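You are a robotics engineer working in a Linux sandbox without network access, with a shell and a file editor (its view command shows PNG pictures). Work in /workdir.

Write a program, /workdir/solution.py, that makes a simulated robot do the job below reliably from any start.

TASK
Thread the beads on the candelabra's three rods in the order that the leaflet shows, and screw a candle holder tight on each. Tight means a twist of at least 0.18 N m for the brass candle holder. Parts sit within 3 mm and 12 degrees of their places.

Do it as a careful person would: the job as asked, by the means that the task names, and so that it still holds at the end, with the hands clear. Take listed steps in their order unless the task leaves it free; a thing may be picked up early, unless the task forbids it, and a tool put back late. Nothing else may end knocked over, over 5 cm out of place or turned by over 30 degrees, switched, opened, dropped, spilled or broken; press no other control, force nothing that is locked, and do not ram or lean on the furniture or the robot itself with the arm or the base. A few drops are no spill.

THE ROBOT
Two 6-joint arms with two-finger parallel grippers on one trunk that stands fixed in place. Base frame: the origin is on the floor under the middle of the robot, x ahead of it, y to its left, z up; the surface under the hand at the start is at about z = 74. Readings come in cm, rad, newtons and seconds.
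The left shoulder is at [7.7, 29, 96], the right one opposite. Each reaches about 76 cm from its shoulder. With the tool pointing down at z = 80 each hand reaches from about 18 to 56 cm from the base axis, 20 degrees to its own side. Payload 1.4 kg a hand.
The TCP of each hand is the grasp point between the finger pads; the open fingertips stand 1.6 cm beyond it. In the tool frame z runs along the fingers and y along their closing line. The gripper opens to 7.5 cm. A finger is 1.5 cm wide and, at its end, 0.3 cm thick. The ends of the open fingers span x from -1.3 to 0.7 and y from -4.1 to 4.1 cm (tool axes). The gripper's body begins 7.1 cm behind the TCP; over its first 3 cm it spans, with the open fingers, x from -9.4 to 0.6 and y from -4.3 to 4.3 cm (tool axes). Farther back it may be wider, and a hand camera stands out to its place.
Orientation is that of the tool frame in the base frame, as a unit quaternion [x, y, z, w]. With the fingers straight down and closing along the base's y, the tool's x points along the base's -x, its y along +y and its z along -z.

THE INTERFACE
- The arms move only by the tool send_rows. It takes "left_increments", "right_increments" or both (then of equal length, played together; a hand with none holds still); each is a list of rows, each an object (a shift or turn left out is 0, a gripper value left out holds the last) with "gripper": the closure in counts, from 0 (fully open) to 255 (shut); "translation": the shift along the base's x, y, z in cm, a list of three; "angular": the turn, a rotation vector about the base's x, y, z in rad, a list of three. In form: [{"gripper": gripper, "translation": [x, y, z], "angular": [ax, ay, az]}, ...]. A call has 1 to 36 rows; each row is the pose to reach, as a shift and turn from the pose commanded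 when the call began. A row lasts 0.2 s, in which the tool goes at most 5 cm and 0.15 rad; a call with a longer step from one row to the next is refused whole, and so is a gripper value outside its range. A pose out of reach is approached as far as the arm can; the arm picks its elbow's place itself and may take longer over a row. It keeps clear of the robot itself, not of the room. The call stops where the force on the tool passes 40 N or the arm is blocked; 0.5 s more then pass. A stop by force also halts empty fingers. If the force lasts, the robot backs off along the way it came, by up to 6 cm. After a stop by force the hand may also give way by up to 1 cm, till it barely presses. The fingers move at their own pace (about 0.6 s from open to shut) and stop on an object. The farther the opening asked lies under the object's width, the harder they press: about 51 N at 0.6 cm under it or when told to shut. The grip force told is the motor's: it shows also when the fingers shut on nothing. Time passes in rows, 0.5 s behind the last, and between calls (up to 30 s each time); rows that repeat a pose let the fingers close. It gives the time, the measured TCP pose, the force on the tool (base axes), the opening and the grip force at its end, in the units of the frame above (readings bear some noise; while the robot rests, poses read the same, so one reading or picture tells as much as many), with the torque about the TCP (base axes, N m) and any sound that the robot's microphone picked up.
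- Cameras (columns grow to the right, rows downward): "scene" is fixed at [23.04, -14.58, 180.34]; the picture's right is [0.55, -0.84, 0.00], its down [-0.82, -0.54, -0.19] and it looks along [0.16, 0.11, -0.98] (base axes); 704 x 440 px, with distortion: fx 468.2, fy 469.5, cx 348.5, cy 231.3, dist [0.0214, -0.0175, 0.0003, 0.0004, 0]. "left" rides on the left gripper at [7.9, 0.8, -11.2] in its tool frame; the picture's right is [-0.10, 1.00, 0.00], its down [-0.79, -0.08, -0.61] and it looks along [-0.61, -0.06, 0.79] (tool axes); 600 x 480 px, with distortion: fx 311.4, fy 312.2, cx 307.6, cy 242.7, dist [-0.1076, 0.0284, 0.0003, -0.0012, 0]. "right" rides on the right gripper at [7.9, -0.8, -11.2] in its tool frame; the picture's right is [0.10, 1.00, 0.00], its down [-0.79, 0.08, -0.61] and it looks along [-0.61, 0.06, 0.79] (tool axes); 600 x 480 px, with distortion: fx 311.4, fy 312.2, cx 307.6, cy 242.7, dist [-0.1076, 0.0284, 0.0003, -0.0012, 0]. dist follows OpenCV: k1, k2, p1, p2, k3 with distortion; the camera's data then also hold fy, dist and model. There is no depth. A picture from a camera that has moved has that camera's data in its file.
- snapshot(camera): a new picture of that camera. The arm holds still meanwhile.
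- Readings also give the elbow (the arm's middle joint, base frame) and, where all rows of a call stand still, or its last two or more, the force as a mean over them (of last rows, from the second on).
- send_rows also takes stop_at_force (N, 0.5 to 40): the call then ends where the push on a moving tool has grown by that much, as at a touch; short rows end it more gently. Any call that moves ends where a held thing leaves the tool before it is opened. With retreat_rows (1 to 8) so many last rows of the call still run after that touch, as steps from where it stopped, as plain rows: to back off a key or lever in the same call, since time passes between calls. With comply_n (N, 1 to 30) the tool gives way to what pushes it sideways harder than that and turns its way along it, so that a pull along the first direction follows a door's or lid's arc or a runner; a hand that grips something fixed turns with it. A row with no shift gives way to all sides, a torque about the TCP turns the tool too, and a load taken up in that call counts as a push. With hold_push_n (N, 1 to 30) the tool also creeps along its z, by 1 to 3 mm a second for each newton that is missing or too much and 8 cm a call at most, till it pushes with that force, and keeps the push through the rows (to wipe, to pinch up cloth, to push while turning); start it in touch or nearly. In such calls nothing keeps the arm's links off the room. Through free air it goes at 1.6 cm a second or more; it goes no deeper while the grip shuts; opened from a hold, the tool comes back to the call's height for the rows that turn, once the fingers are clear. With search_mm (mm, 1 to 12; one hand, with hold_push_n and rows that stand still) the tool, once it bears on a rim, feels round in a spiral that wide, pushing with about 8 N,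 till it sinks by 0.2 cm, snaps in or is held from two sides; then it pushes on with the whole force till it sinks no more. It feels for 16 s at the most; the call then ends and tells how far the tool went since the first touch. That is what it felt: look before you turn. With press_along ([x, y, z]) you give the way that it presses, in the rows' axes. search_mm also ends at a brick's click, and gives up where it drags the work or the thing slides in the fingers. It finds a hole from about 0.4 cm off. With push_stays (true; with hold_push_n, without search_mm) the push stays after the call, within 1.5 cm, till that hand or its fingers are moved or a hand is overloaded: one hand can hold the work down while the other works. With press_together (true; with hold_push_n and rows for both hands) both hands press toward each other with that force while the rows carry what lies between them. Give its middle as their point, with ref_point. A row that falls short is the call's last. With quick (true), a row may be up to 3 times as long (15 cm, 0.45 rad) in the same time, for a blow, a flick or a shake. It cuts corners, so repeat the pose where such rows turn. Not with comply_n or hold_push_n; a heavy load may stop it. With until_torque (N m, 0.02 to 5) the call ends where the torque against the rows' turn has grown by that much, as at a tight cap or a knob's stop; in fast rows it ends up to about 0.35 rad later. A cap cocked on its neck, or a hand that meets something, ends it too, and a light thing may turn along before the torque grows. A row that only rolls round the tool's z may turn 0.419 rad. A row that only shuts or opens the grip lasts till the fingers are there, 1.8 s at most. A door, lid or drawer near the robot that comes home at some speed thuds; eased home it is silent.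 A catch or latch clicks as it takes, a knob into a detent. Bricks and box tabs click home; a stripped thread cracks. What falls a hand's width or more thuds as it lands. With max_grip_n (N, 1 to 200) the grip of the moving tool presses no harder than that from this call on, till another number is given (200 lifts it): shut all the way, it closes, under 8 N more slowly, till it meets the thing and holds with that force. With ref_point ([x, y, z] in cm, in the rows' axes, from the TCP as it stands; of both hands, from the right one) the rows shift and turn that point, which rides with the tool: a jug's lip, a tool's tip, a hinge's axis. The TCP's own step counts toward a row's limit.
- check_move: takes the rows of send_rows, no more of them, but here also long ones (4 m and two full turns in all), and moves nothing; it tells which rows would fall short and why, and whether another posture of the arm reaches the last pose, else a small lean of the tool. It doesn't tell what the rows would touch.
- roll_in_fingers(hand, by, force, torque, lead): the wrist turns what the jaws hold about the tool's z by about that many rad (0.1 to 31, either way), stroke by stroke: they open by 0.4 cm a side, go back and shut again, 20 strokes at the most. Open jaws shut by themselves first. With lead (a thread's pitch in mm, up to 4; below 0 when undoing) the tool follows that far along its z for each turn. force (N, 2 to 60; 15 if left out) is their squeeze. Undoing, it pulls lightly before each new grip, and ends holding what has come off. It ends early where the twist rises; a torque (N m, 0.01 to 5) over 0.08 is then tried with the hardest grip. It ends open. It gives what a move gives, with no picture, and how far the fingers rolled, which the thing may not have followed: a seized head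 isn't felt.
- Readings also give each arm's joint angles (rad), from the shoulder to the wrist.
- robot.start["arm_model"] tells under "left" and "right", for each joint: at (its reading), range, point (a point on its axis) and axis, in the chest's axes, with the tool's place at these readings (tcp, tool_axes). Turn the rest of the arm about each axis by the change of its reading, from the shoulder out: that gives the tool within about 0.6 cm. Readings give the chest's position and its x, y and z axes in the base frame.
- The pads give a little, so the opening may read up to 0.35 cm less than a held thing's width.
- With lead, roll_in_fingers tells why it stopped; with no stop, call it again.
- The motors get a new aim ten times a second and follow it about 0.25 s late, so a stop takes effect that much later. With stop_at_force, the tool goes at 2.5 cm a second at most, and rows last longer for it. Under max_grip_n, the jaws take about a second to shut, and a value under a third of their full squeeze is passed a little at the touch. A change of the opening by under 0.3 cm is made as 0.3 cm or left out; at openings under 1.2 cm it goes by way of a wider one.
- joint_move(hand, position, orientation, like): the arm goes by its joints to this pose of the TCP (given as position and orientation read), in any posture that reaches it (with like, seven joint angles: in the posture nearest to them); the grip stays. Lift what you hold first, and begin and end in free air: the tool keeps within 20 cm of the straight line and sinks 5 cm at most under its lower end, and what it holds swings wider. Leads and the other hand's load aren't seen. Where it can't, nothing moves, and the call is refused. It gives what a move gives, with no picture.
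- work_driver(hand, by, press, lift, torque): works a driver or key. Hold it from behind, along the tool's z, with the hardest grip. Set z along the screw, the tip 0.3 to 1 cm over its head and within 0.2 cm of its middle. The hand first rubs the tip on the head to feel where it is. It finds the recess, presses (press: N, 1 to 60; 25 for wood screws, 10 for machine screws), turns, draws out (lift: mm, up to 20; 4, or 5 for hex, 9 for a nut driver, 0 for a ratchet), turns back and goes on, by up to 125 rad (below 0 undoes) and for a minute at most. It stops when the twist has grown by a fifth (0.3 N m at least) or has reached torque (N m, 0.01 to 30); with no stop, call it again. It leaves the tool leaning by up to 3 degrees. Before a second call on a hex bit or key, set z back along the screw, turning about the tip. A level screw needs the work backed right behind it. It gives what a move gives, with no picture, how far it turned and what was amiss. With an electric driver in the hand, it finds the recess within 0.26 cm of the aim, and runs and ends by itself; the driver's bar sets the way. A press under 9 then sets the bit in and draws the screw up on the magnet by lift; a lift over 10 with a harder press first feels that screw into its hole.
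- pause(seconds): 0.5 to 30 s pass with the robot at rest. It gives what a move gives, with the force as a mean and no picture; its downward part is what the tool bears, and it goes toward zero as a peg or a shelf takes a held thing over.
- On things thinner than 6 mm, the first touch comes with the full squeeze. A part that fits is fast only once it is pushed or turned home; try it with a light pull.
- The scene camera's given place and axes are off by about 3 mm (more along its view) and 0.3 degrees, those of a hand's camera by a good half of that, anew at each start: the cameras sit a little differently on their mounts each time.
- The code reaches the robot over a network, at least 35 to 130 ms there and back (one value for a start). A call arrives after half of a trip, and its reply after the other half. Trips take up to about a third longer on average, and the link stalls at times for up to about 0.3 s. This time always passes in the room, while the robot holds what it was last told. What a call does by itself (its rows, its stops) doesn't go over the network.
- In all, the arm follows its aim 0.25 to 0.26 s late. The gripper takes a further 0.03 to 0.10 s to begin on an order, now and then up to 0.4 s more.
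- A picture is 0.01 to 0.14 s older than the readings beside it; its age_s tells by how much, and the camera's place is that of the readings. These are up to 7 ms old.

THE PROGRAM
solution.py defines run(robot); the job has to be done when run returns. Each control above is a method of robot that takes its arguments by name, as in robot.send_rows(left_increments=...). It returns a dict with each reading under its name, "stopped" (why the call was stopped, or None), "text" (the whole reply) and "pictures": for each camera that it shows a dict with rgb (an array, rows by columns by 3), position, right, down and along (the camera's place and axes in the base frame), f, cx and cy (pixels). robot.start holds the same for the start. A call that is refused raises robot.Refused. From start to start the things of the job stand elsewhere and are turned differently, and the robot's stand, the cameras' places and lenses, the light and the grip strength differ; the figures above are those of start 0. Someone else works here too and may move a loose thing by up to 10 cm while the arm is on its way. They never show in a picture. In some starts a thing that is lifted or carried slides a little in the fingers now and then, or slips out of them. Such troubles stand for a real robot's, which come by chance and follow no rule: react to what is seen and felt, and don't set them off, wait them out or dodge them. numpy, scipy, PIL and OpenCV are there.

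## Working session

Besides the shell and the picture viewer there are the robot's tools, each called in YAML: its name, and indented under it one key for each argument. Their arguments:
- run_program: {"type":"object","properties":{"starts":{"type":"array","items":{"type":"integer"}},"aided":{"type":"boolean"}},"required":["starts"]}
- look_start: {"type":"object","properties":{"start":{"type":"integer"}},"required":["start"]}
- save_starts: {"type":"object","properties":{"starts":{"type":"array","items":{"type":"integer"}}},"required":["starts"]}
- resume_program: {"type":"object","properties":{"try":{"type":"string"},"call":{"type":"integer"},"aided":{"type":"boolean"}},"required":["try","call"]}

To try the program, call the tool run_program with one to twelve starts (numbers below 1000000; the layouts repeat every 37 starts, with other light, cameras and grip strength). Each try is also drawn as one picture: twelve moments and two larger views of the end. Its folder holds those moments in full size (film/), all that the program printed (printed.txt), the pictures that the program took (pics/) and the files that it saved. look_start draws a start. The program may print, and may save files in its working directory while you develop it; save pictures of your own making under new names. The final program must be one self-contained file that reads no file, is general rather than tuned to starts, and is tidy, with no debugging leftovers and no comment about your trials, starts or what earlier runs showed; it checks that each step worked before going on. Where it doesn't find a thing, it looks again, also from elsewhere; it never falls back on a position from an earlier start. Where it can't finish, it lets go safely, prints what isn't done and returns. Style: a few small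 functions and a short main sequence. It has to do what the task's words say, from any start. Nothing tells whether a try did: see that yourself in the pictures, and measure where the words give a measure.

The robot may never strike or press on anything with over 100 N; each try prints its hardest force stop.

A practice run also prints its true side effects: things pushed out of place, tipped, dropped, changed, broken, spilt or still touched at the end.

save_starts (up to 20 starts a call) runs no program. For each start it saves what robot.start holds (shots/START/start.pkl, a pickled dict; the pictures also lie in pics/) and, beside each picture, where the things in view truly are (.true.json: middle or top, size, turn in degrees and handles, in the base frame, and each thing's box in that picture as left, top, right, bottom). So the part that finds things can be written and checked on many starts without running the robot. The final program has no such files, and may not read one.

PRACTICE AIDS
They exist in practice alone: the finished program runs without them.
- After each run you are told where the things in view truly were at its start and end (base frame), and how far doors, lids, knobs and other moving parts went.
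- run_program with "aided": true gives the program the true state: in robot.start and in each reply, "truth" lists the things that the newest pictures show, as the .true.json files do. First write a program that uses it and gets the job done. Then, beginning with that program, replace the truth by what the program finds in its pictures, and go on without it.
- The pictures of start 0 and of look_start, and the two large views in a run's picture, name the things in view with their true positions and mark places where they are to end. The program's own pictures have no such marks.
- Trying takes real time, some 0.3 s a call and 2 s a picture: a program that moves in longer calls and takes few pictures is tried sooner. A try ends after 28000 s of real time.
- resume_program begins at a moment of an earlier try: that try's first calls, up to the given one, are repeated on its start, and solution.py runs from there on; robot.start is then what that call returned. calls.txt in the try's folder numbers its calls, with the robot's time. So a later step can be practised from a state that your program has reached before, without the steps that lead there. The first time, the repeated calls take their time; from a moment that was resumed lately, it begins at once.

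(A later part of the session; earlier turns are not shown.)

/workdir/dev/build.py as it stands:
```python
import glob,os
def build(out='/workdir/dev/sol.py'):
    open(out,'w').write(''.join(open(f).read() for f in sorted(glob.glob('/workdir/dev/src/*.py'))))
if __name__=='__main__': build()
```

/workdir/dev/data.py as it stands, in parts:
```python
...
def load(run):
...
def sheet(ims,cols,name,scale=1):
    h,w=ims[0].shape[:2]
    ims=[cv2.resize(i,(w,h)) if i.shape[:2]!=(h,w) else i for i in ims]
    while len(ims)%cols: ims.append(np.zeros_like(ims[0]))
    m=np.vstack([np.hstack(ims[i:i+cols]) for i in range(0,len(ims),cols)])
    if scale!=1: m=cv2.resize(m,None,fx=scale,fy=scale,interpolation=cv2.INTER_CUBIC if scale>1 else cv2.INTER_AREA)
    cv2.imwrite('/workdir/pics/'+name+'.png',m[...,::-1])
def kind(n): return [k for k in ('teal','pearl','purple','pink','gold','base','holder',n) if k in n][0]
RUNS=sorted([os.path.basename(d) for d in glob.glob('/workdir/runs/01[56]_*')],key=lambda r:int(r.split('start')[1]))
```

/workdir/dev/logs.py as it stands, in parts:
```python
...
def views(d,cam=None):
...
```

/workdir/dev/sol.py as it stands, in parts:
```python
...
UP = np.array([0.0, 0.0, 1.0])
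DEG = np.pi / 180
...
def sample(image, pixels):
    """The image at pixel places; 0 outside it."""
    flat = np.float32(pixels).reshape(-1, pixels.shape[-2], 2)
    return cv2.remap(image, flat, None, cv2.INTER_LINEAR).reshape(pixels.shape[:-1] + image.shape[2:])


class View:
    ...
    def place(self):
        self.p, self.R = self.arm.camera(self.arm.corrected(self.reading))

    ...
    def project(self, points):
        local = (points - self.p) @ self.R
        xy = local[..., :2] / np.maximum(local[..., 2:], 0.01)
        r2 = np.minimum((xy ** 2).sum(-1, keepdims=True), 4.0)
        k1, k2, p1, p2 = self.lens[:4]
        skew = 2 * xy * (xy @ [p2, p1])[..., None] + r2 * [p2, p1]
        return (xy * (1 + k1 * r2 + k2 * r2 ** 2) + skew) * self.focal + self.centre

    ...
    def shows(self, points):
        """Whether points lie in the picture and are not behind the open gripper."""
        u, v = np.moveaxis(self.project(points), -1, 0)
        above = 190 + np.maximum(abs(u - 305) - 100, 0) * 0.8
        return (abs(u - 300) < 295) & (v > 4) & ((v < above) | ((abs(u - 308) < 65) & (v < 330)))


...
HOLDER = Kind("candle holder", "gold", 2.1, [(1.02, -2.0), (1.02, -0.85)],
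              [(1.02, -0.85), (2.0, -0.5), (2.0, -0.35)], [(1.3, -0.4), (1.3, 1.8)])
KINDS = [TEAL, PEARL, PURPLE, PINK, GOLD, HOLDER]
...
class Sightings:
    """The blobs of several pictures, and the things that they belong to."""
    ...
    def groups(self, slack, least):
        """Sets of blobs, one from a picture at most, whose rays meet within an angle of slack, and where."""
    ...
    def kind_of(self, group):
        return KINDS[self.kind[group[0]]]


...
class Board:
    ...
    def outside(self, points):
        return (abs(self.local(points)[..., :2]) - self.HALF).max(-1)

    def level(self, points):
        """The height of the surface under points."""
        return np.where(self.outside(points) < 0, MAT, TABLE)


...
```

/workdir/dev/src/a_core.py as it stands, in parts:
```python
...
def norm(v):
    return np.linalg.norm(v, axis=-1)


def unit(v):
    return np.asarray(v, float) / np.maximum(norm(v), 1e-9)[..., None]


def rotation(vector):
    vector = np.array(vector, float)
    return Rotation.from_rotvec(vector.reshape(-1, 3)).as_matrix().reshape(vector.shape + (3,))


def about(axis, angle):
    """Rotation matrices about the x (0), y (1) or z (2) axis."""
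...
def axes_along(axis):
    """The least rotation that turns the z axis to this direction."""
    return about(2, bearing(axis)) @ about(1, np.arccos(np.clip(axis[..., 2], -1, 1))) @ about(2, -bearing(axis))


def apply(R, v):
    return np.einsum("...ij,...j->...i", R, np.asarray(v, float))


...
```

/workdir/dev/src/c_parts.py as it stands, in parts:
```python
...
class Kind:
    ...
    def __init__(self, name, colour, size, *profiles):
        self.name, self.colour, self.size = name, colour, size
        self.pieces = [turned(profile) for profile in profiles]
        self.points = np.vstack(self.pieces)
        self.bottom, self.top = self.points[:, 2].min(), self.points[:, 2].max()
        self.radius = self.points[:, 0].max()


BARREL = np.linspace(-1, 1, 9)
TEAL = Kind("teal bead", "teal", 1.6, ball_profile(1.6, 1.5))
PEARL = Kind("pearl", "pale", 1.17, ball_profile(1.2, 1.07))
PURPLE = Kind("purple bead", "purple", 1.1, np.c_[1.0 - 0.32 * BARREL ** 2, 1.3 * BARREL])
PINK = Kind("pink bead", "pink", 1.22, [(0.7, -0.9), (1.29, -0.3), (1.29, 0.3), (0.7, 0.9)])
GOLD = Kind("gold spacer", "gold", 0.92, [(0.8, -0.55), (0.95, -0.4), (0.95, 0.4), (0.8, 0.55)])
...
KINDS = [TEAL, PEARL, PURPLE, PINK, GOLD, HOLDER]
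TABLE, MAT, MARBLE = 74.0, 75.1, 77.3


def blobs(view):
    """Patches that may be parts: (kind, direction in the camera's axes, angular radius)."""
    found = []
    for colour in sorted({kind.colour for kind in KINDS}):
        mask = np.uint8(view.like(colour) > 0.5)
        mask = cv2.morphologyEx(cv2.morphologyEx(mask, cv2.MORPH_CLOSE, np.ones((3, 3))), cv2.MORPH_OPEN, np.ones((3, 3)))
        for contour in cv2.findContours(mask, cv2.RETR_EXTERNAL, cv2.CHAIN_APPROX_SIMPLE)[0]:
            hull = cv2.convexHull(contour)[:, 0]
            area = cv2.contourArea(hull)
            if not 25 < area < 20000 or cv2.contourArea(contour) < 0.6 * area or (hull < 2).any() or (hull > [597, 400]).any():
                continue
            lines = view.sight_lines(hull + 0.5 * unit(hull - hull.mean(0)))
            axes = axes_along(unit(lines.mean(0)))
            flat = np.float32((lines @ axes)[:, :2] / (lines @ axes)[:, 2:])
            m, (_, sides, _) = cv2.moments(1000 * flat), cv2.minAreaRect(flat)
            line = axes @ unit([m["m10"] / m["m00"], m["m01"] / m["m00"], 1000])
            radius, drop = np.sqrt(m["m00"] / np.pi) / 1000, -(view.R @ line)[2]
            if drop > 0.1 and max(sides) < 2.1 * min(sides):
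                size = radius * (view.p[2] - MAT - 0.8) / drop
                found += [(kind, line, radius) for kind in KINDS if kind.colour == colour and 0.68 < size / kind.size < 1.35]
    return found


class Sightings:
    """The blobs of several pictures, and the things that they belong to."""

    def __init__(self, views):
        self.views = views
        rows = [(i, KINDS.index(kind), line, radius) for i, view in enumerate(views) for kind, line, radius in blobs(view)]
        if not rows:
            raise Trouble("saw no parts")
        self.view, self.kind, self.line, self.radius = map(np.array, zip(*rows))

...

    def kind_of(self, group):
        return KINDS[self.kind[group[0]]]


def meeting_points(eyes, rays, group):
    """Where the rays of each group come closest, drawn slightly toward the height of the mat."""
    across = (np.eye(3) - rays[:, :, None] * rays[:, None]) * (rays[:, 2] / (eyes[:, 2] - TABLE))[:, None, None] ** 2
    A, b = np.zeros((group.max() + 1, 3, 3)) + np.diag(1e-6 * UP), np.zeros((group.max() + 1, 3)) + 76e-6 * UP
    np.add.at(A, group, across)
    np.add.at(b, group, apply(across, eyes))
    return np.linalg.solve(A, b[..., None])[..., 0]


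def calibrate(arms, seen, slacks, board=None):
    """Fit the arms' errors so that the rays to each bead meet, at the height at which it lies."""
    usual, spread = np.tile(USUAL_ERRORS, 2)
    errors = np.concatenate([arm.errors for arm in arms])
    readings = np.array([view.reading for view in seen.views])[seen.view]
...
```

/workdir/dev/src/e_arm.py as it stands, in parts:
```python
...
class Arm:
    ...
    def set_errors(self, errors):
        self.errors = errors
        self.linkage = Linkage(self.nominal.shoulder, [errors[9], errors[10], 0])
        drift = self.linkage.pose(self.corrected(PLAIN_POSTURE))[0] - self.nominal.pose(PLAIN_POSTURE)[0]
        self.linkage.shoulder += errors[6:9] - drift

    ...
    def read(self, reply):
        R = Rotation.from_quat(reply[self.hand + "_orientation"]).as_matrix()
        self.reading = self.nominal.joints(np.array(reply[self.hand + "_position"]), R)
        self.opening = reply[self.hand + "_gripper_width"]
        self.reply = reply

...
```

View /workdir/pics/a.png

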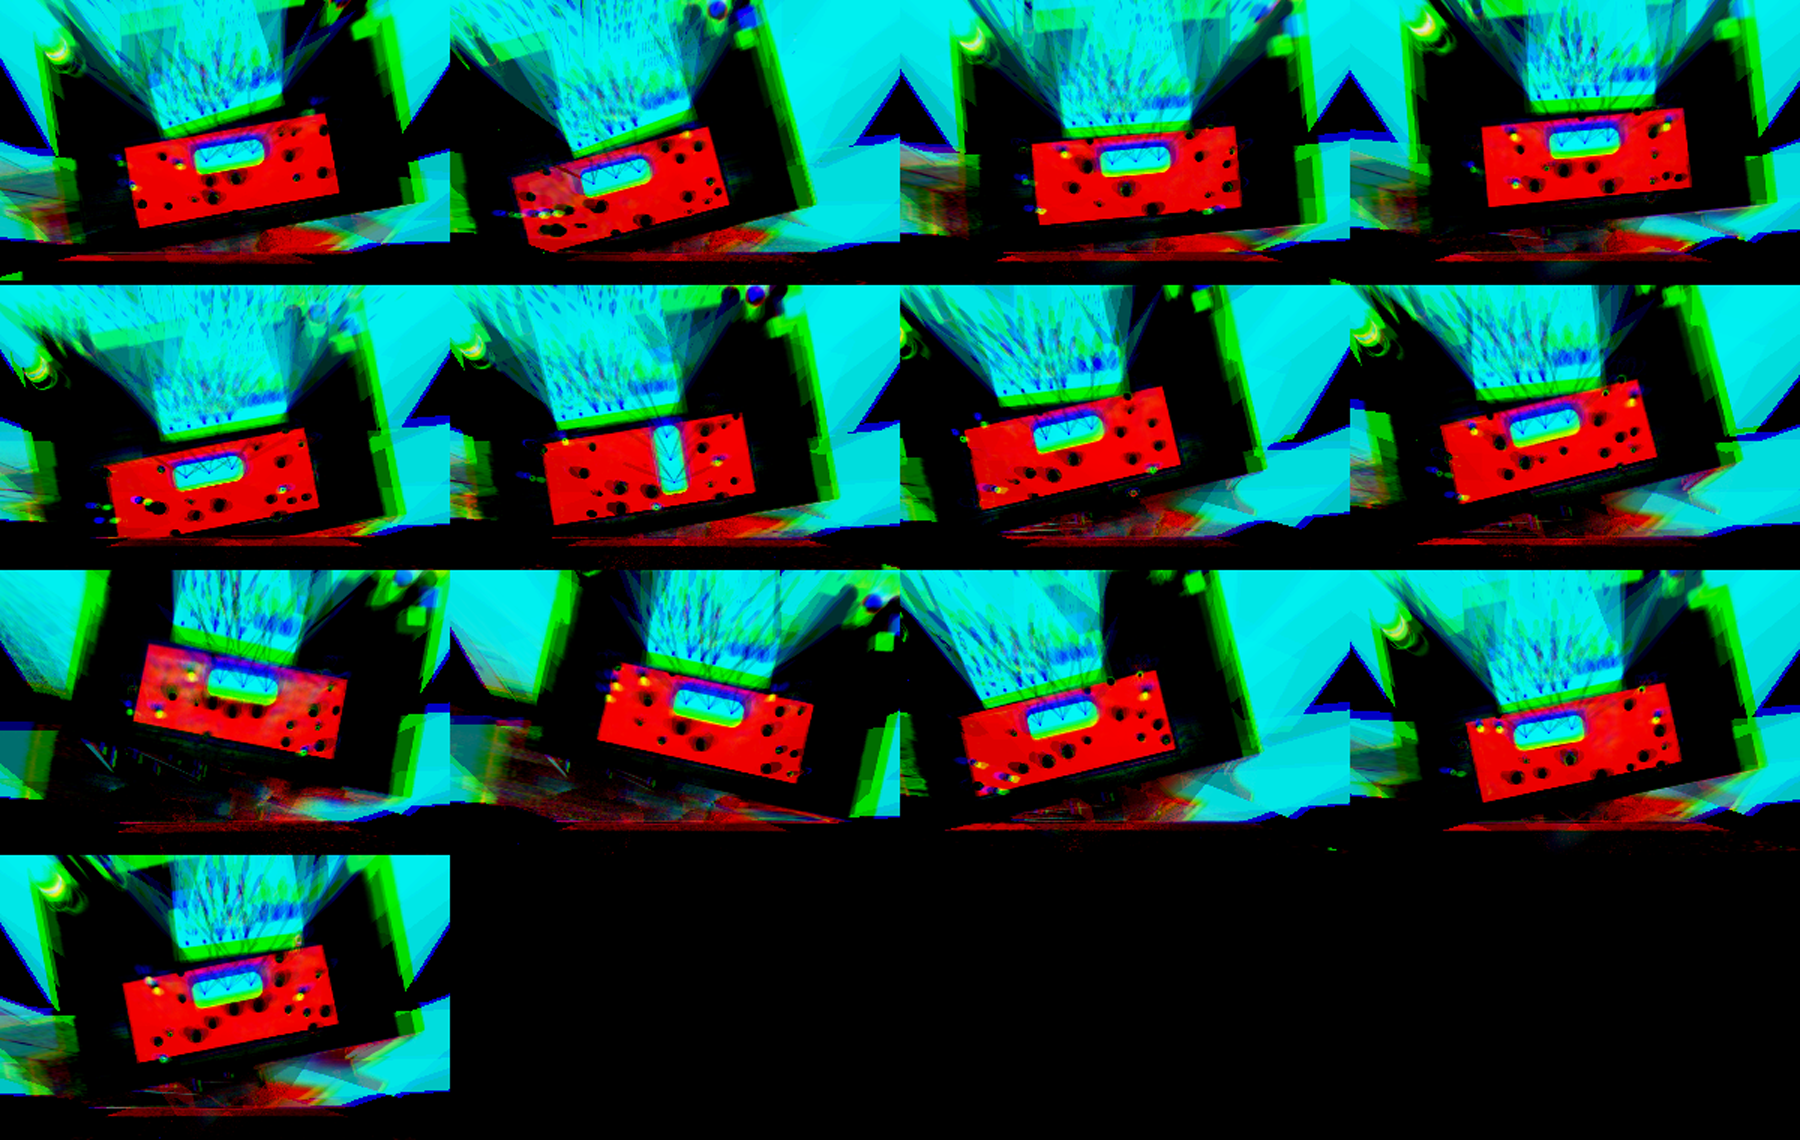

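```bash
cd /workdir/dev; cat >> data.py <<'E'
def calibrated(run):
    arms,V,L=load(run); E,W,b,R,t,base=pickle.load(open('/workdir/dev/scene.pkl','rb'))[run]
    for a,e,w in zip(arms.values(),E,W): a.set_errors(e); a.wood=w
    for v in V: v.place()
    T=[]
    for v in V[::-1]:
        for u in v.truth:
            c=R.inv().apply(u['centre']-t)
            if not any(u['name']==w['name'] and norm(c-w['c'])<1 for w in T): T.append(dict(u,c=c))
    return arms,V,b,base,T
E
cat > /tmp/s6.py <<'E'
import sys; sys.path.insert(0,'/workdir/dev')
from data import *
for run in RUNS:
    arms,V,b,base,T=calibrated(run); seen=Sightings(V); keep=[]; s=''
    for g,p in seen.groups(.02,2):
        k=seen.kind_of(g); loc=abs((p[:2]-base[0])@about(2,base[1])[:2,:2])
        h=p[2]-b.level(p)-k.top
        if abs(h)>.8 or b.outside(p)>14 or (loc<[4.2,11.5]).all(): continue
        if any(norm(p-q)<k.radius+j.radius for j,q in keep): continue
        keep.append((k,p)); m=[u for u in T if norm(u['c']-p)<1.5 and kind(u['name']) in k.name]
        s+=' %s%d/%d%s'%(k.name[:3],len(g),sum(v.shows(p[None])[0] for v in V),('' if m[0]['tilt']==0 else '^%d'%m[0]['tilt']) if m else '?(%.0f,%.0f)'%tuple(p[:2]) if k is not HOLDER or len(g)<5 else '')
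    print(run,[sum(j is k for j,_ in keep) for k in KINDS],s)
E
python3 /tmp/s6.py
```

```text
015_start0 [3, 4, 3, 3, 4, 3]  pin21/18 pea20/22 pur19/19 pur19/22 tea22/21 gol18/16 pea19/18 tea15/19 pea13/13 pea15/16 tea13/15 pur12/13 gol13/22 can11/20 pin8/9^180 pin9/9 gol10/15 gol8/11 can5/9 can7/13
015_start1 [3, 4, 3, 3, 4, 3]  pin27/24 pin26/27 tea24/24 pea17/20 pur16/17 tea19/18 pur16/15 gol16/22 pin9/8 tea9/8 pea8/7^120 gol9/18 pur7/7?(24,30) gol7/7 pea6/8 can7/8 pea5/8 can5/7 can7/8 gol5/6
015_start2 [3, 4, 3, 3, 4, 3]  pea21/22 pin20/19 pur19/19 pin19/21 pin17/18 tea17/21 tea15/16 pur13/13 gol14/23 tea11/11 pur9/10 can14/21 pea10/13 pea9/10 gol12/16 gol7/11 pea6/7 gol5/7^50 can9/12 can5/8
016_start3 [3, 4, 3, 3, 4, 3]  pea23/25 tea21/18 tea19/19 pur18/18 pea16/20 tea17/18 pin15/18 pur16/20 pur13/13 gol14/23 pin11/19^56 gol12/21 pea12/17^180 pea10/13 pin9/9^25 gol6/12 can7/19 gol7/9 can6/11 can5/10
016_start7 [3, 4, 3, 3, 4, 3]  pin28/27 pur26/25 pur23/25 tea22/23 pea18/17 can16/16^56 pin13/15 tea11/11 gol10/14 gol9/14 pur8/8 pin7/6 pea6/6 pea5/5 can7/9 tea5/5 gol5/10 gol4/4 can4/6 pea3/6^180
016_start8 [3, 4, 3, 3, 4, 3]  pin20/21 pin19/22^180 tea21/23 pur18/20 pea17/18?(41,-15) tea16/15 gol15/19 pin13/14 pea12/17 pur10/11 gol14/17 pea11/12 tea9/10 pur8/9?(30,25) pea7/6 gol8/12 can7/7 gol5/5 can5/9 can5/9
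016_start14 [3, 4, 3, 3, 5, 3]  pur24/26 pin22/28 tea22/22 pin19/22 tea18/22 pea16/17 gol18/26 gol11/20 pea9/6 can13/17 tea9/10 gol9/15 pur8/6?(34,36) can10/11 pea8/10 pea7/8 can8/11 pin6/6^55 pur7/12^180 gol6/8 gol2/16?(58,31)
016_start15 [3, 4, 3, 3, 4, 3]  tea27/23 pea24/24?(62,-20) pur23/20 tea23/20 pin21/25 pur18/21 pin16/22 pea16/17 pur14/17?(41,11) gol17/18 tea13/13 gol13/23 pin11/11 pea8/9 gol10/15 can8/17 can8/13 gol10/22 pea8/10 can7/10
016_start18 [3, 6, 3, 3, 4, 3]  pur23/23?(55,9) tea23/24 pea22/23 pur18/16 pur17/17 pin17/14 tea18/17 pin17/18 pin13/22 can18/22 pea15/17 pea12/13?(39,-27) pea11/23 can14/18 tea11/12 can15/19 gol11/19 gol10/16 gol10/20 gol11/18 pea2/14?(62,-38) pea2/21?(69,9)
016_start19 [3, 4, 3, 3, 4, 3]  pea20/23 tea22/21 pea20/19 pin21/20 pea19/17 pur17/17?(48,11) pin17/17 pur15/14 pea15/18?(58,-33) tea16/15 pin12/17 gol13/21 pur10/10 tea10/10 can11/12 can13/19 gol9/16 can9/15 gol7/12 gol7/9
016_start22 [3, 6, 3, 3, 4, 3]  pur26/24 pur26/25 pea26/26 pin22/24 tea22/24 tea22/18 gol16/24 pin17/21 gol12/17 pur9/11?(45,36) gol11/22 pea7/6 pea7/7 tea7/7 gol8/18 pea6/5 can7/9 pin5/5 can7/11 can4/4?(27,17) pea2/20?(44,-18) pea2/22?(47,-18)
016_start25 [3, 4, 3, 3, 4, 3]  pin22/23 pur21/20 pea20/19 pur16/16 tea17/18 pea14/14 pea14/15 pur12/12?(36,16) tea14/14 pin11/14 pin10/12 tea10/9 gol9/11 gol8/9^90 gol10/15 pea7/11 can9/10 gol8/14 can7/15 can6/9
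016_start36 [3, 4, 3, 3, 4, 3]  pur20/21 tea22/20 pin19/19 pea20/19?(53,-25) pea19/21 tea20/21 pur16/15?(40,18) gol18/22 tea16/14 pin14/14 pea14/20 pur15/18^84 pea13/13 pin13/14 gol15/23 can17/22 can14/18 gol9/19 can10/18 gol11/17
```

```bash
cd /workdir/dev; python3 - <<'E'
s=open('src/c_parts.py').read()
s=s.replace('''        self.radius = self.points[:, 0].max()
''','''        self.radius = self.points[:, 0].max()
        self.side = np.vstack(profiles)

    def reach(self, cosine):
        """How far the part reaches in a direction at this cosine to its axis."""
        cosine = np.asarray(cosine)[..., None]
        return (self.side[:, 0] * np.sqrt(np.maximum(1 - cosine ** 2, 0)) + self.side[:, 1] * cosine).max(-1)
''')
s=s.replace('''(kind, direction in the camera's axes, angular radius)."""''','''kind, direction in the camera's axes, angular radius and reach all round."""''')
s=s.replace('''            line = axes @ unit([m["m10"] / m["m00"], m["m01"] / m["m00"], 1000])
''','''            middle = np.array([m["m10"], m["m01"]]) / m["m00"] / 1000
            line, reach = axes @ unit([*middle, 1]), ((flat - middle) @ COMPASS[:, :2].T).max(0)
''').replace('(kind, line, radius) for kind in KINDS if','(kind, line, radius, reach) for kind in KINDS if')
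s=s.replace('''(i, KINDS.index(kind), line, radius) for i, view in enumerate(views) for kind, line, radius in blobs(view)''','''(i, KINDS.index(kind), *blob) for i, view in enumerate(views) for kind, *blob in blobs(view)''').replace('self.line, self.radius = map','self.line, self.radius, self.reach = map')
s=s.replace('''TABLE, MAT, MARBLE = 74.0, 75.1, 77.3
''','''TABLE, MAT, MARBLE = 74.0, 75.1, 77.3
COMPASS = about(2, np.linspace(0, 2 * np.pi, 16, endpoint=False))[:, :, 0]
AXES = np.vstack([UP] + [apply(about(2, np.linspace(0, 2 * np.pi, int(50 * np.sin(tilt)) + 1, endpoint=False)), about(1, tilt) @ UP)
                         for tilt in np.linspace(0, np.pi, 25)[1:]])
''')
s=s.replace('''    def kind_of(self, group):
        return KINDS[self.kind[group[0]]]
''','''    def kind_of(self, group):
        return KINDS[self.kind[group[0]]]

    def scores(self, group, place):
        kind=self.kind_of(group); A=[];B=[];W=[]
        for i in group:
            view = self.views[self.view[i]]
            axes, distance = view.R @ axes_along(self.line[i]), norm(place - view.p)
            excess = self.reach[i] * distance - kind.reach(AXES @ axes @ COMPASS.T)
            shift = excess @ COMPASS / 8
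            rest = excess - shift @ COMPASS.T - 0.7 * excess.mean(1, keepdims=True)
            A.append(np.log((rest ** 2).mean(1) + 0.04 ** 2))
            centres = view.p + axes[:, 2] * distance + shift @ axes.T
            B.append(hole_contrast(view, kind, centres))
            W.append(20/max(distance,20))
        return np.array(A),np.array(B),np.array(W)
''')
s=s.replace('''class Sightings:''','''def hole_contrast(view, kind, centres):
    """For each possible axis, how much darker the picture is where the hole would be than round it."""
    facing = (AXES * unit(view.p - centres)).sum(1)
    ends = AXES * np.sign(facing)[:, None]
    rings = apply(axes_along(ends)[:, None], np.vstack([0.2 * COMPASS[::2], 0.56 * COMPASS[::2]]))
    levels = np.log(sample(view.rgb, view.project((centres + kind.top * ends)[:, None] + rings)).sum(-1) + 20)
    return np.clip(np.percentile(levels[:, 8:], 25, axis=1) - levels[:, :8].mean(1), -0.3, 0.7) * (abs(facing) > 0.25)


class Sightings:''')
open('src/c_parts.py','w').write(s)
E
python3 build.py; cat > t_axis.py <<'E'
from data import *
D=[]
for run in RUNS:
    arms,V,b,base,T=calibrated(run); seen=Sightings(V); keep=[]
    for g,p in seen.groups(.02,3):
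        k=seen.kind_of(g); loc=abs((p[:2]-base[0])@about(2,base[1])[:2,:2])
        h=p[2]-b.level(p)-k.top
        if abs(h)>.8 or b.outside(p)>14 or (loc<[4.2,11.5]).all(): continue
        if any(norm(p-q)<k.radius+j.radius for j,q in keep): continue
        keep.append((k,p)); m=[u for u in T if norm(u['c']-p)<1.5 and kind(u['name']) in k.name]
        A,B,W=seen.scores(g,p); crops=[]
        for i in sorted(g,key=lambda i:norm(V[seen.view[i]].p-p))[:4]:
            v=V[seen.view[i]]; u=v.project(p); r=int(1.5*k.radius*311/norm(v.p-p))
            crops.append((np.uint8(cv2.resize(cv2.getRectSubPix(v.rgb,(2*r,2*r),tuple(u)),(100,100),interpolation=cv2.INTER_CUBIC).clip(0,255)),v.R,v.p))
        D.append(dict(run=run,kind=k.name,p=p,tilt=m[0]['tilt'] if m else None,A=A,B=B,W=W,crops=crops))
pickle.dump(D,open('axis.pkl','wb'))
E
python3 t_axis.py; cat > t_axis2.py <<'E'
from data import *
D=pickle.load(open('axis.pkl','rb')); ims=[]
tl=lambda i,k: round(np.arccos(AXES[i,2] if 'holder' in k else abs(AXES[i,2]))/DEG)
for k in KINDS:
    print(k.name)
    for name,f in (('sil',lambda d:-d['W']@d['A']),('hole',lambda d:d['W']@d['B']),('both',lambda d:d['W']@(3*d['B']-d['A']))):
        if k is HOLDER and name!='sil': continue
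        E=[d for d in D if d['kind']==k.name]; up=[tl(f(d).argmax(),k.name) for d in E if d['tilt'] in (0,180,None)]
        print('  ',name,dict(zip(*[x.tolist() for x in np.unique(up,return_counts=True)])),[(d['tilt'],tl(f(d).argmax(),k.name)) for d in E if d['tilt'] not in (0,180,None)])
for d in D:
    s=d['W']@((0 if 'holder' in d['kind'] else 3)*d['B']-d['A']); i=s.argmax()
    if tl(i,d['kind'])>16 or d['tilt'] not in (0,180,None):
        row=[]
        for c,R,p in (d['crops']*2)[:4]:
            c=c.copy(); a=AXES[i]*(1 if 'holder' in d['kind'] else np.sign(AXES[i]@(p-d['p']))); x=(a@R@axes_along(unit((d['p']-p)@R)))[:2]
            cv2.line(c,(50,50),tuple((50+33*x).astype(int).tolist()),(0,255,0),1); row.append(c)
        im=np.hstack(row); cv2.putText(im,'%s %s %d %.1f'%(d['run'][9:],d['tilt'],tl(i,d['kind']),(s[i]-s[0])/d['W'].sum()),(2,12),0,.45,(255,255,255),1); ims.append(im)
sheet(ims,4,'a')
E
python3 t_axis2.py
```

```text
teal bead
   sil {15: 2, 23: 2, 30: 2, 37: 1, 45: 1, 52: 1, 53: 1, 60: 2, 68: 3, 75: 5, 82: 11, 90: 8} []
   hole {0: 1, 8: 38} []
   both {0: 1, 8: 38} []
pearl
   sil {23: 1, 30: 14, 37: 9, 38: 9, 45: 10, 52: 4, 53: 2, 60: 2} [(120, 38)]
   hole {15: 8, 23: 22, 30: 14, 37: 4, 38: 2, 52: 1} [(120, 68)]
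   both {15: 8, 23: 21, 30: 14, 37: 4, 38: 3, 52: 1} [(120, 68)]
purple bead
   sil {0: 35, 8: 3} [(84, 82)]
   hole {0: 12, 8: 26} [(84, 75)]
   both {0: 25, 8: 13} [(84, 82)]
pink bead
   sil {0: 1, 8: 14, 15: 18, 23: 2, 30: 1} [(56, 45), (25, 23), (55, 23)]
   hole {0: 8, 8: 21, 15: 7} [(56, 68), (25, 30), (55, 52)]
   both {0: 9, 8: 27} [(56, 60), (25, 23), (55, 52)]
gold spacer
   sil {0: 33, 8: 13, 15: 1, 23: 1, 52: 1, 68: 1} [(50, 52), (90, 68)]
   hole {0: 4, 8: 25, 15: 18, 23: 3} [(50, 45), (90, 90)]
   both {0: 19, 8: 28, 15: 2, 23: 1} [(50, 45), (90, 90)]
candle holder
   sil {0: 14, 8: 13, 15: 7, 52: 3, 127: 1} [(56, 60)]
```

View /workdir/pics/a.png

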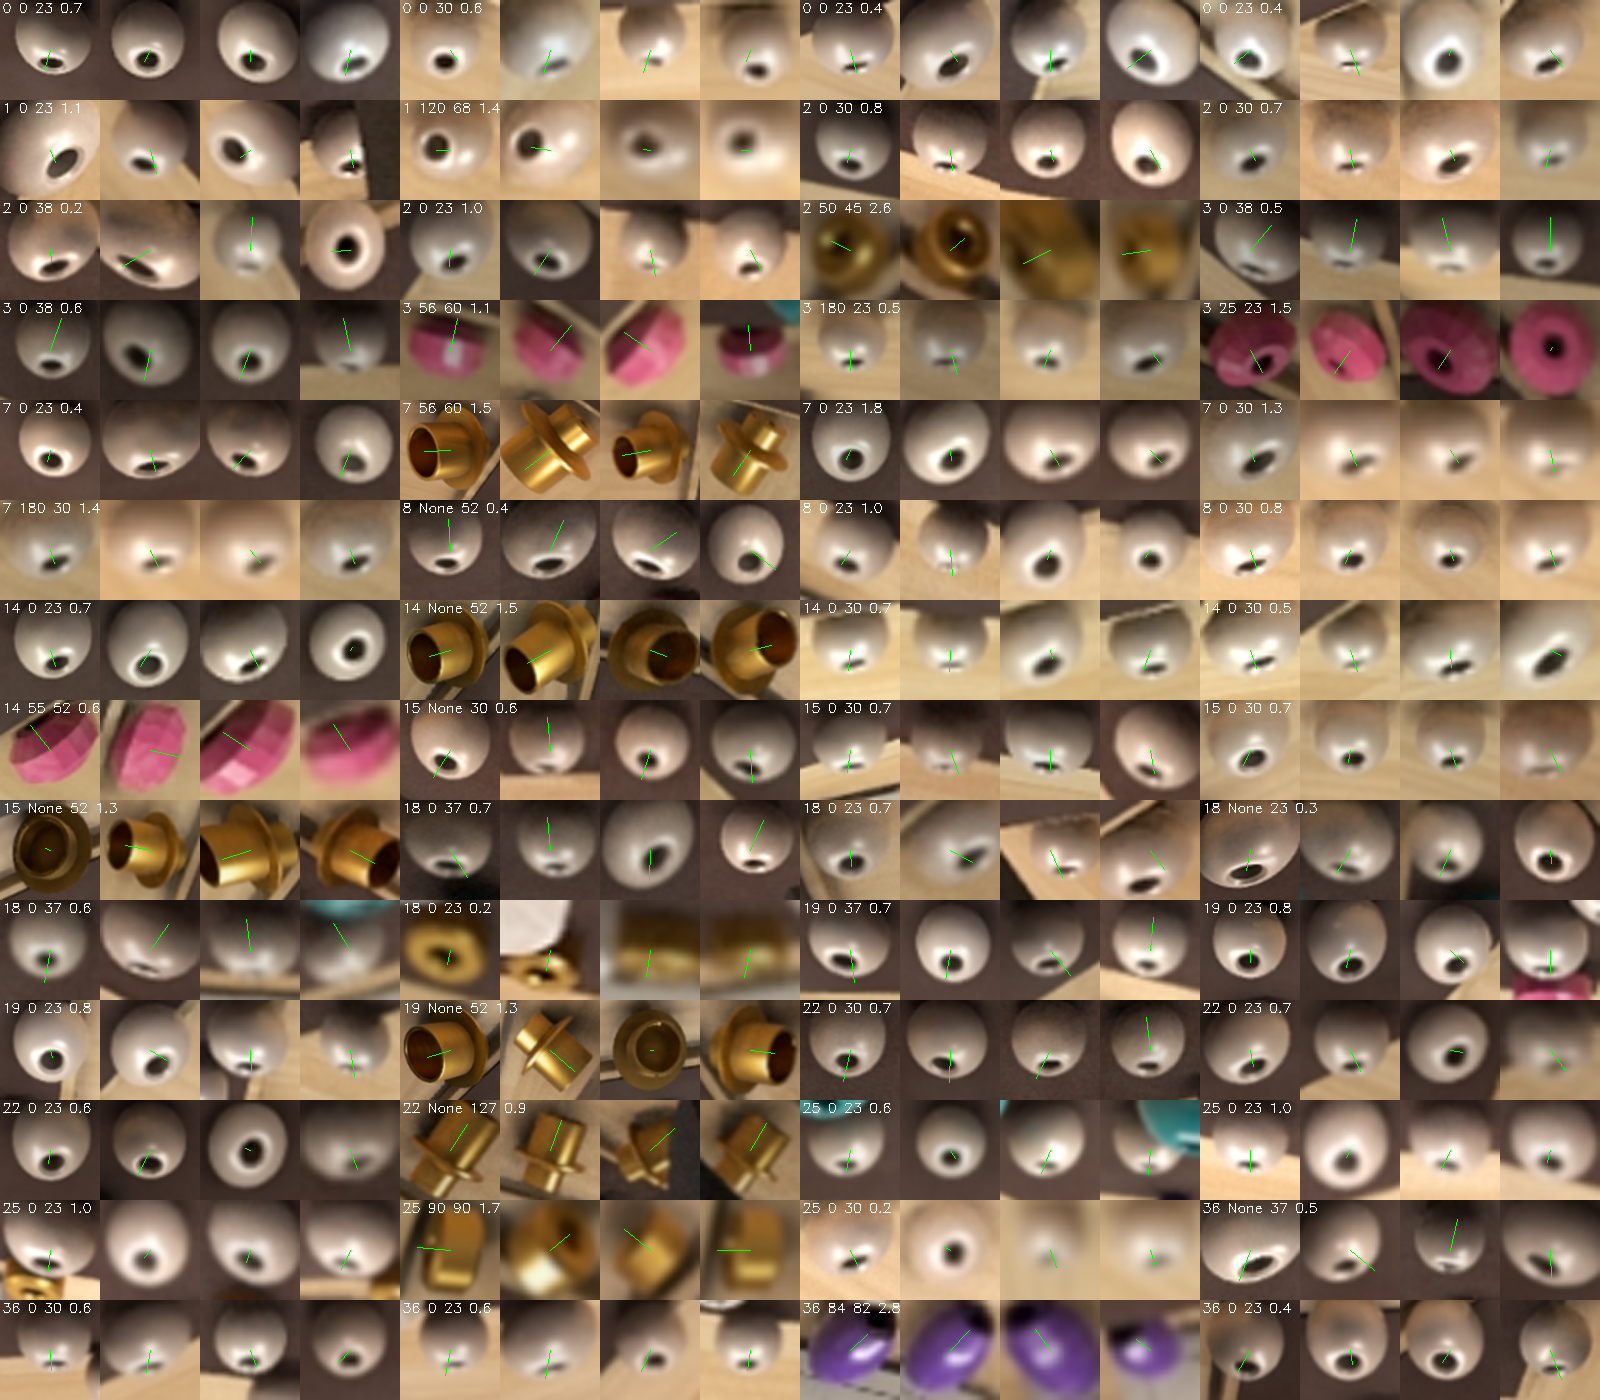

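```bash
cd /workdir/dev; cat > src/c_fit.py <<'E'


# ---------------------------------------------------------------- fitting outlines to pictures

class Outline:
    """The rim of a convex piece as a camera sees it."""

    def __init__(self, view, points, colour):
        self.eye, self.colour = view.p, colour
        self.axes = axes_along(unit(points.mean(0) - view.p))
        hull = cv2.convexHull(np.float32(self.flat(points)), returnPoints=False)[:, 0]
        corners = points[np.r_[hull, hull[0]]]
        self.corners = self.flat(corners)
        lengths = np.r_[0, np.cumsum(norm(np.diff(self.corners, axis=0)))]
        stations = np.arange(1, lengths[-1], 2.5)
        self.points, ahead = (np.transpose([np.interp(s, lengths, c) for c in corners.T]) for s in (stations, stations + 0.5))
        self.normals = unit(view.project(ahead) - view.project(self.points)) @ [[0, -1], [1, 0]]

    def flat(self, points):
        local = (points - self.eye) @ self.axes
        return 310 * local[:, :2] / np.maximum(local[:, 2:], 0.01)

    def covers(self, points, margin=2.0):
        normals = unit(np.diff(self.corners, axis=0)) @ [[0, -1], [1, 0]]
        return (self.flat(points) @ normals.T - (self.corners[:-1] * normals).sum(1)).max(1) < margin


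def nearest_edges(view, colour, pixels, normals, reach):
    """How far along each normal the picture has an edge with that colour inside, and how clear it is."""
    steps = np.arange(-reach - 2.5, reach + 2.6, 0.5)
    places = pixels[:, None] + steps[:, None] * normals[:, None]
    slope = 2 * norm(gaussian_filter1d(sample(view.rgb, places), 1.4, axis=1, order=1))[:, 5:-5] / np.exp(view.arm.wood[1])
    like = sample(view.like(colour), places)
    clearness = slope * np.clip(0.3 + like[:, :-10] - 0.7 * like[:, 10:], 0.03, 1)
    peaks = np.pad((slope[:, 1:-1] >= slope[:, :-2]) & (slope[:, 1:-1] > slope[:, 2:]), ((0, 0), (1, 1)))
    rows, best = np.arange(len(pixels)), (peaks * np.sqrt(clearness) * (1.6 - abs(steps[5:-5]) / reach)).argmax(1)
    before, at, after = (slope[rows, np.clip(best + k, 0, slope.shape[1] - 1)] for k in (-1, 0, 1))
    offsets = steps[5 + best] + 0.25 * (after - before) / np.maximum(2 * at - before - after, 1e-6) * peaks[rows, best]
    return offsets, np.clip(clearness[rows, best] * peaks[rows, best] / 0.05, 0, 1)


class Body:
    """Convex pieces, as (points, colour), at a pose p, R with the covariance of its shift and turn."""

    def __init__(self, pieces, p, R, spread):
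        self.pieces, self.p, self.R = pieces, np.array(p, float), R
        self.cov = np.diag(np.square(spread))

    def outlines(self, view):
        return [Outline(view, self.p + points @ self.R.T, colour) for points, colour in self.pieces]

    def edges(self, view, reach, hiding):
        """Points and normals of the outline in plain sight, and the edges found near them."""
        outlines, found = self.outlines(view), []
        for outline in outlines:
            free = view.shows(outline.points)
            for other in outlines + hiding:
                if other is not outline and other.colour != "marble":
                    free &= ~other.covers(outline.points)
            if free.any():
                points, normals = outline.points[free], outline.normals[free]
                found.append((points, normals, *nearest_edges(view, outline.colour, view.project(points), normals, reach)))
        return [np.concatenate(column) for column in zip(*found)]

    def fit(self, view, reaches=(8, 4, 2, 2), hiding=()):
        """Draw the pose to the edges in a picture. Tells what share of the outline lies on clear edges."""
        before, moved, agreement = np.linalg.inv(self.cov), np.zeros(6), 0.0
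        for reach in reaches:
            found = self.edges(view, reach, list(hiding))
            if not found or len(found[0]) < 10:
                return 0.0
            points, normals, offsets, clearness = found
            pull = ((view.project(points + 0.01 * np.eye(3)[:, None]) - view.project(points)) * normals).sum(-1).T / 0.01
            J, step = np.c_[pull, np.cross(points - self.p, pull)], np.zeros(6)
            for width in np.geomspace(reach, reach / 3, 5):
                weights = clearness / (1 + ((offsets - J @ step) / width) ** 2) ** 2 / max(reach / 2, 1) ** 2
                knowledge = before + J.T * weights @ J
                step = np.linalg.solve(knowledge, J.T @ (weights * offsets) - before @ moved)
            moved += step
            self.p, self.R = self.p + step[:3], rotation(step[3:]) @ self.R
            agreement = np.mean(clearness * (abs(offsets - J @ step) < 1))
        self.cov = np.linalg.inv(knowledge)
        return agreement
E
python3 - <<'E'
s=open('/workdir/dev/src/b_view.py').read()
s=s.replace('''               "felt":''','''               "marble": [(blue - 0.085) / 0.08, (level + 0.3) / 0.3, (0.2 - abs(red + 0.07)) / 0.1],
               "felt":''')
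open('/workdir/dev/src/b_view.py','w').write(s)
E
python3 build.py; cat >> data.py <<'E'
def drawfit(v,body,size=None,scale=3,hiding=(),text=None,box=None):
    f=body.edges(v,2,list(hiding))
    if not f: return np.zeros((size or 100,size or 100,3),np.uint8)
    P,N,o,c=f; u=v.project(P)
    if box is None:
        m=(u.min(0)+u.max(0))/2; r=max(np.ptp(u,axis=0).max()/2+6,12); box=(m[0]-r,m[1]-r,2*r,2*r)
    if size: scale=size/box[2]
    M=np.array([[scale,0,-box[0]*scale],[0,scale,-box[1]*scale]]); im=np.uint8(cv2.warpAffine(v.rgb,M,(int(round(box[2]*scale)),int(round(box[3]*scale))),flags=cv2.INTER_CUBIC).clip(0,255))
    for a,oo,cc in zip(u,o,c):
        x=tuple((((a-box[:2])*scale)*16).round().astype(int).tolist()); cv2.circle(im,x,10,(0,255,0) if cc*(abs(oo)<1)>.5 else (255,0,0),-1,cv2.LINE_AA,4)
    if text: cv2.putText(im,text,(2,12),0,.42,(255,255,255),1)
    return im
E
cat > t_fit.py <<'E'
from data import *
import time
rng=np.random.default_rng(0); S={k.name:[] for k in KINDS}; ims=[]; t0=time.time(); n=0
for run in RUNS:
    arms,V,b,base,T=calibrated(run)
    for u in T:
        k=[k for k in KINDS if kind(u['name']) in k.name]
        if not k or u['tilt'] not in (0,180): continue
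        k=k[0]
        for v in V:
            d=norm(u['c']-v.p)
            if d>24 or not v.shows(u['c']+k.points).all(): continue
            B=Body([(p,k.colour) for p in k.pieces],u['c']+rng.normal(size=3)*.2,np.eye(3),[.4,.4,.4,.01,.01,.01]); B.cov[:3,:3]+=np.outer(*[unit(u['c']-v.p)]*2)*4
            q=B.fit(v); n+=1; e=(B.p-u['c'])@axes_along(unit(u['c']-v.p)); S[k.name].append([*e,q,d,b.outside(u['c'])>-2,np.sqrt(np.linalg.eigvalsh(B.cov[:3,:3])[-1])])
            if rng.random()<.2: ims.append((KINDS.index(k),drawfit(v,B,150,text='%.2f %.2f d%.0f'%(q,e[2],d))))
print(n,time.time()-t0)
for k,s in S.items():
    s=np.array(s)
    if len(s):
      for w in (0,1):
        x=s[s[:,5]==w]
        if len(x): print(k,w,len(x),'med',np.median(x[:,:3],0),'mad',1.48*np.median(abs(x[:,:3]-np.median(x[:,:3],0)),0),'q',np.percentile(x[:,3],[5,50]),'depth%%: %.2f'%(100*np.median(x[:,2]/x[:,4])),'sig %.2f'%np.median(x[:,6]))
sheet([i for _,i in sorted(ims[:84],key=lambda x:x[0])],12,'a')
E
python3 t_fit.py
```

```text
154 11.558125257492065
teal bead 0 29 med [-0.018 -0.021 -0.001] mad [0.064 0.058 0.18 ] q [0.786 0.873] depth%: -0.01 sig 0.12
teal bead 1 4 med [ 0.018  0.102 -0.336] mad [0.081 0.176 0.844] q [0.142 0.498] depth%: -1.34 sig 0.24
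pearl 0 24 med [0.054 0.039 0.155] mad [0.097 0.162 0.183] q [0.265 0.78 ] depth%: 0.73 sig 0.22
pearl 1 17 med [ 0.056 -0.017  0.088] mad [0.112 0.222 0.274] q [0.324 0.852] depth%: 0.38 sig 0.20
purple bead 0 22 med [ 0.022  0.011 -0.075] mad [0.059 0.044 0.183] q [0.624 0.884] depth%: -0.43 sig 0.19
purple bead 1 3 med [-0.053 -0.056  0.149] mad [0.02  0.196 0.092] q [0.368 0.91 ] depth%: 0.72 sig 0.19
pink bead 0 19 med [ 0.008 -0.015 -0.368] mad [0.111 0.119 0.411] q [0.494 0.793] depth%: -1.70 sig 0.22
pink bead 1 6 med [ 0.088 -0.003 -0.159] mad [0.116 0.117 0.726] q [0.629 0.741] depth%: -0.65 sig 0.21
gold spacer 0 28 med [0.021 0.027 0.106] mad [0.118 0.132 0.194] q [0.468 0.803] depth%: 0.46 sig 0.31
gold spacer 1 2 med [-0.088  0.076 -0.199] mad [0.1   0.071 0.048] q [0.872 0.903] depth%: -0.99 sig 0.21
```

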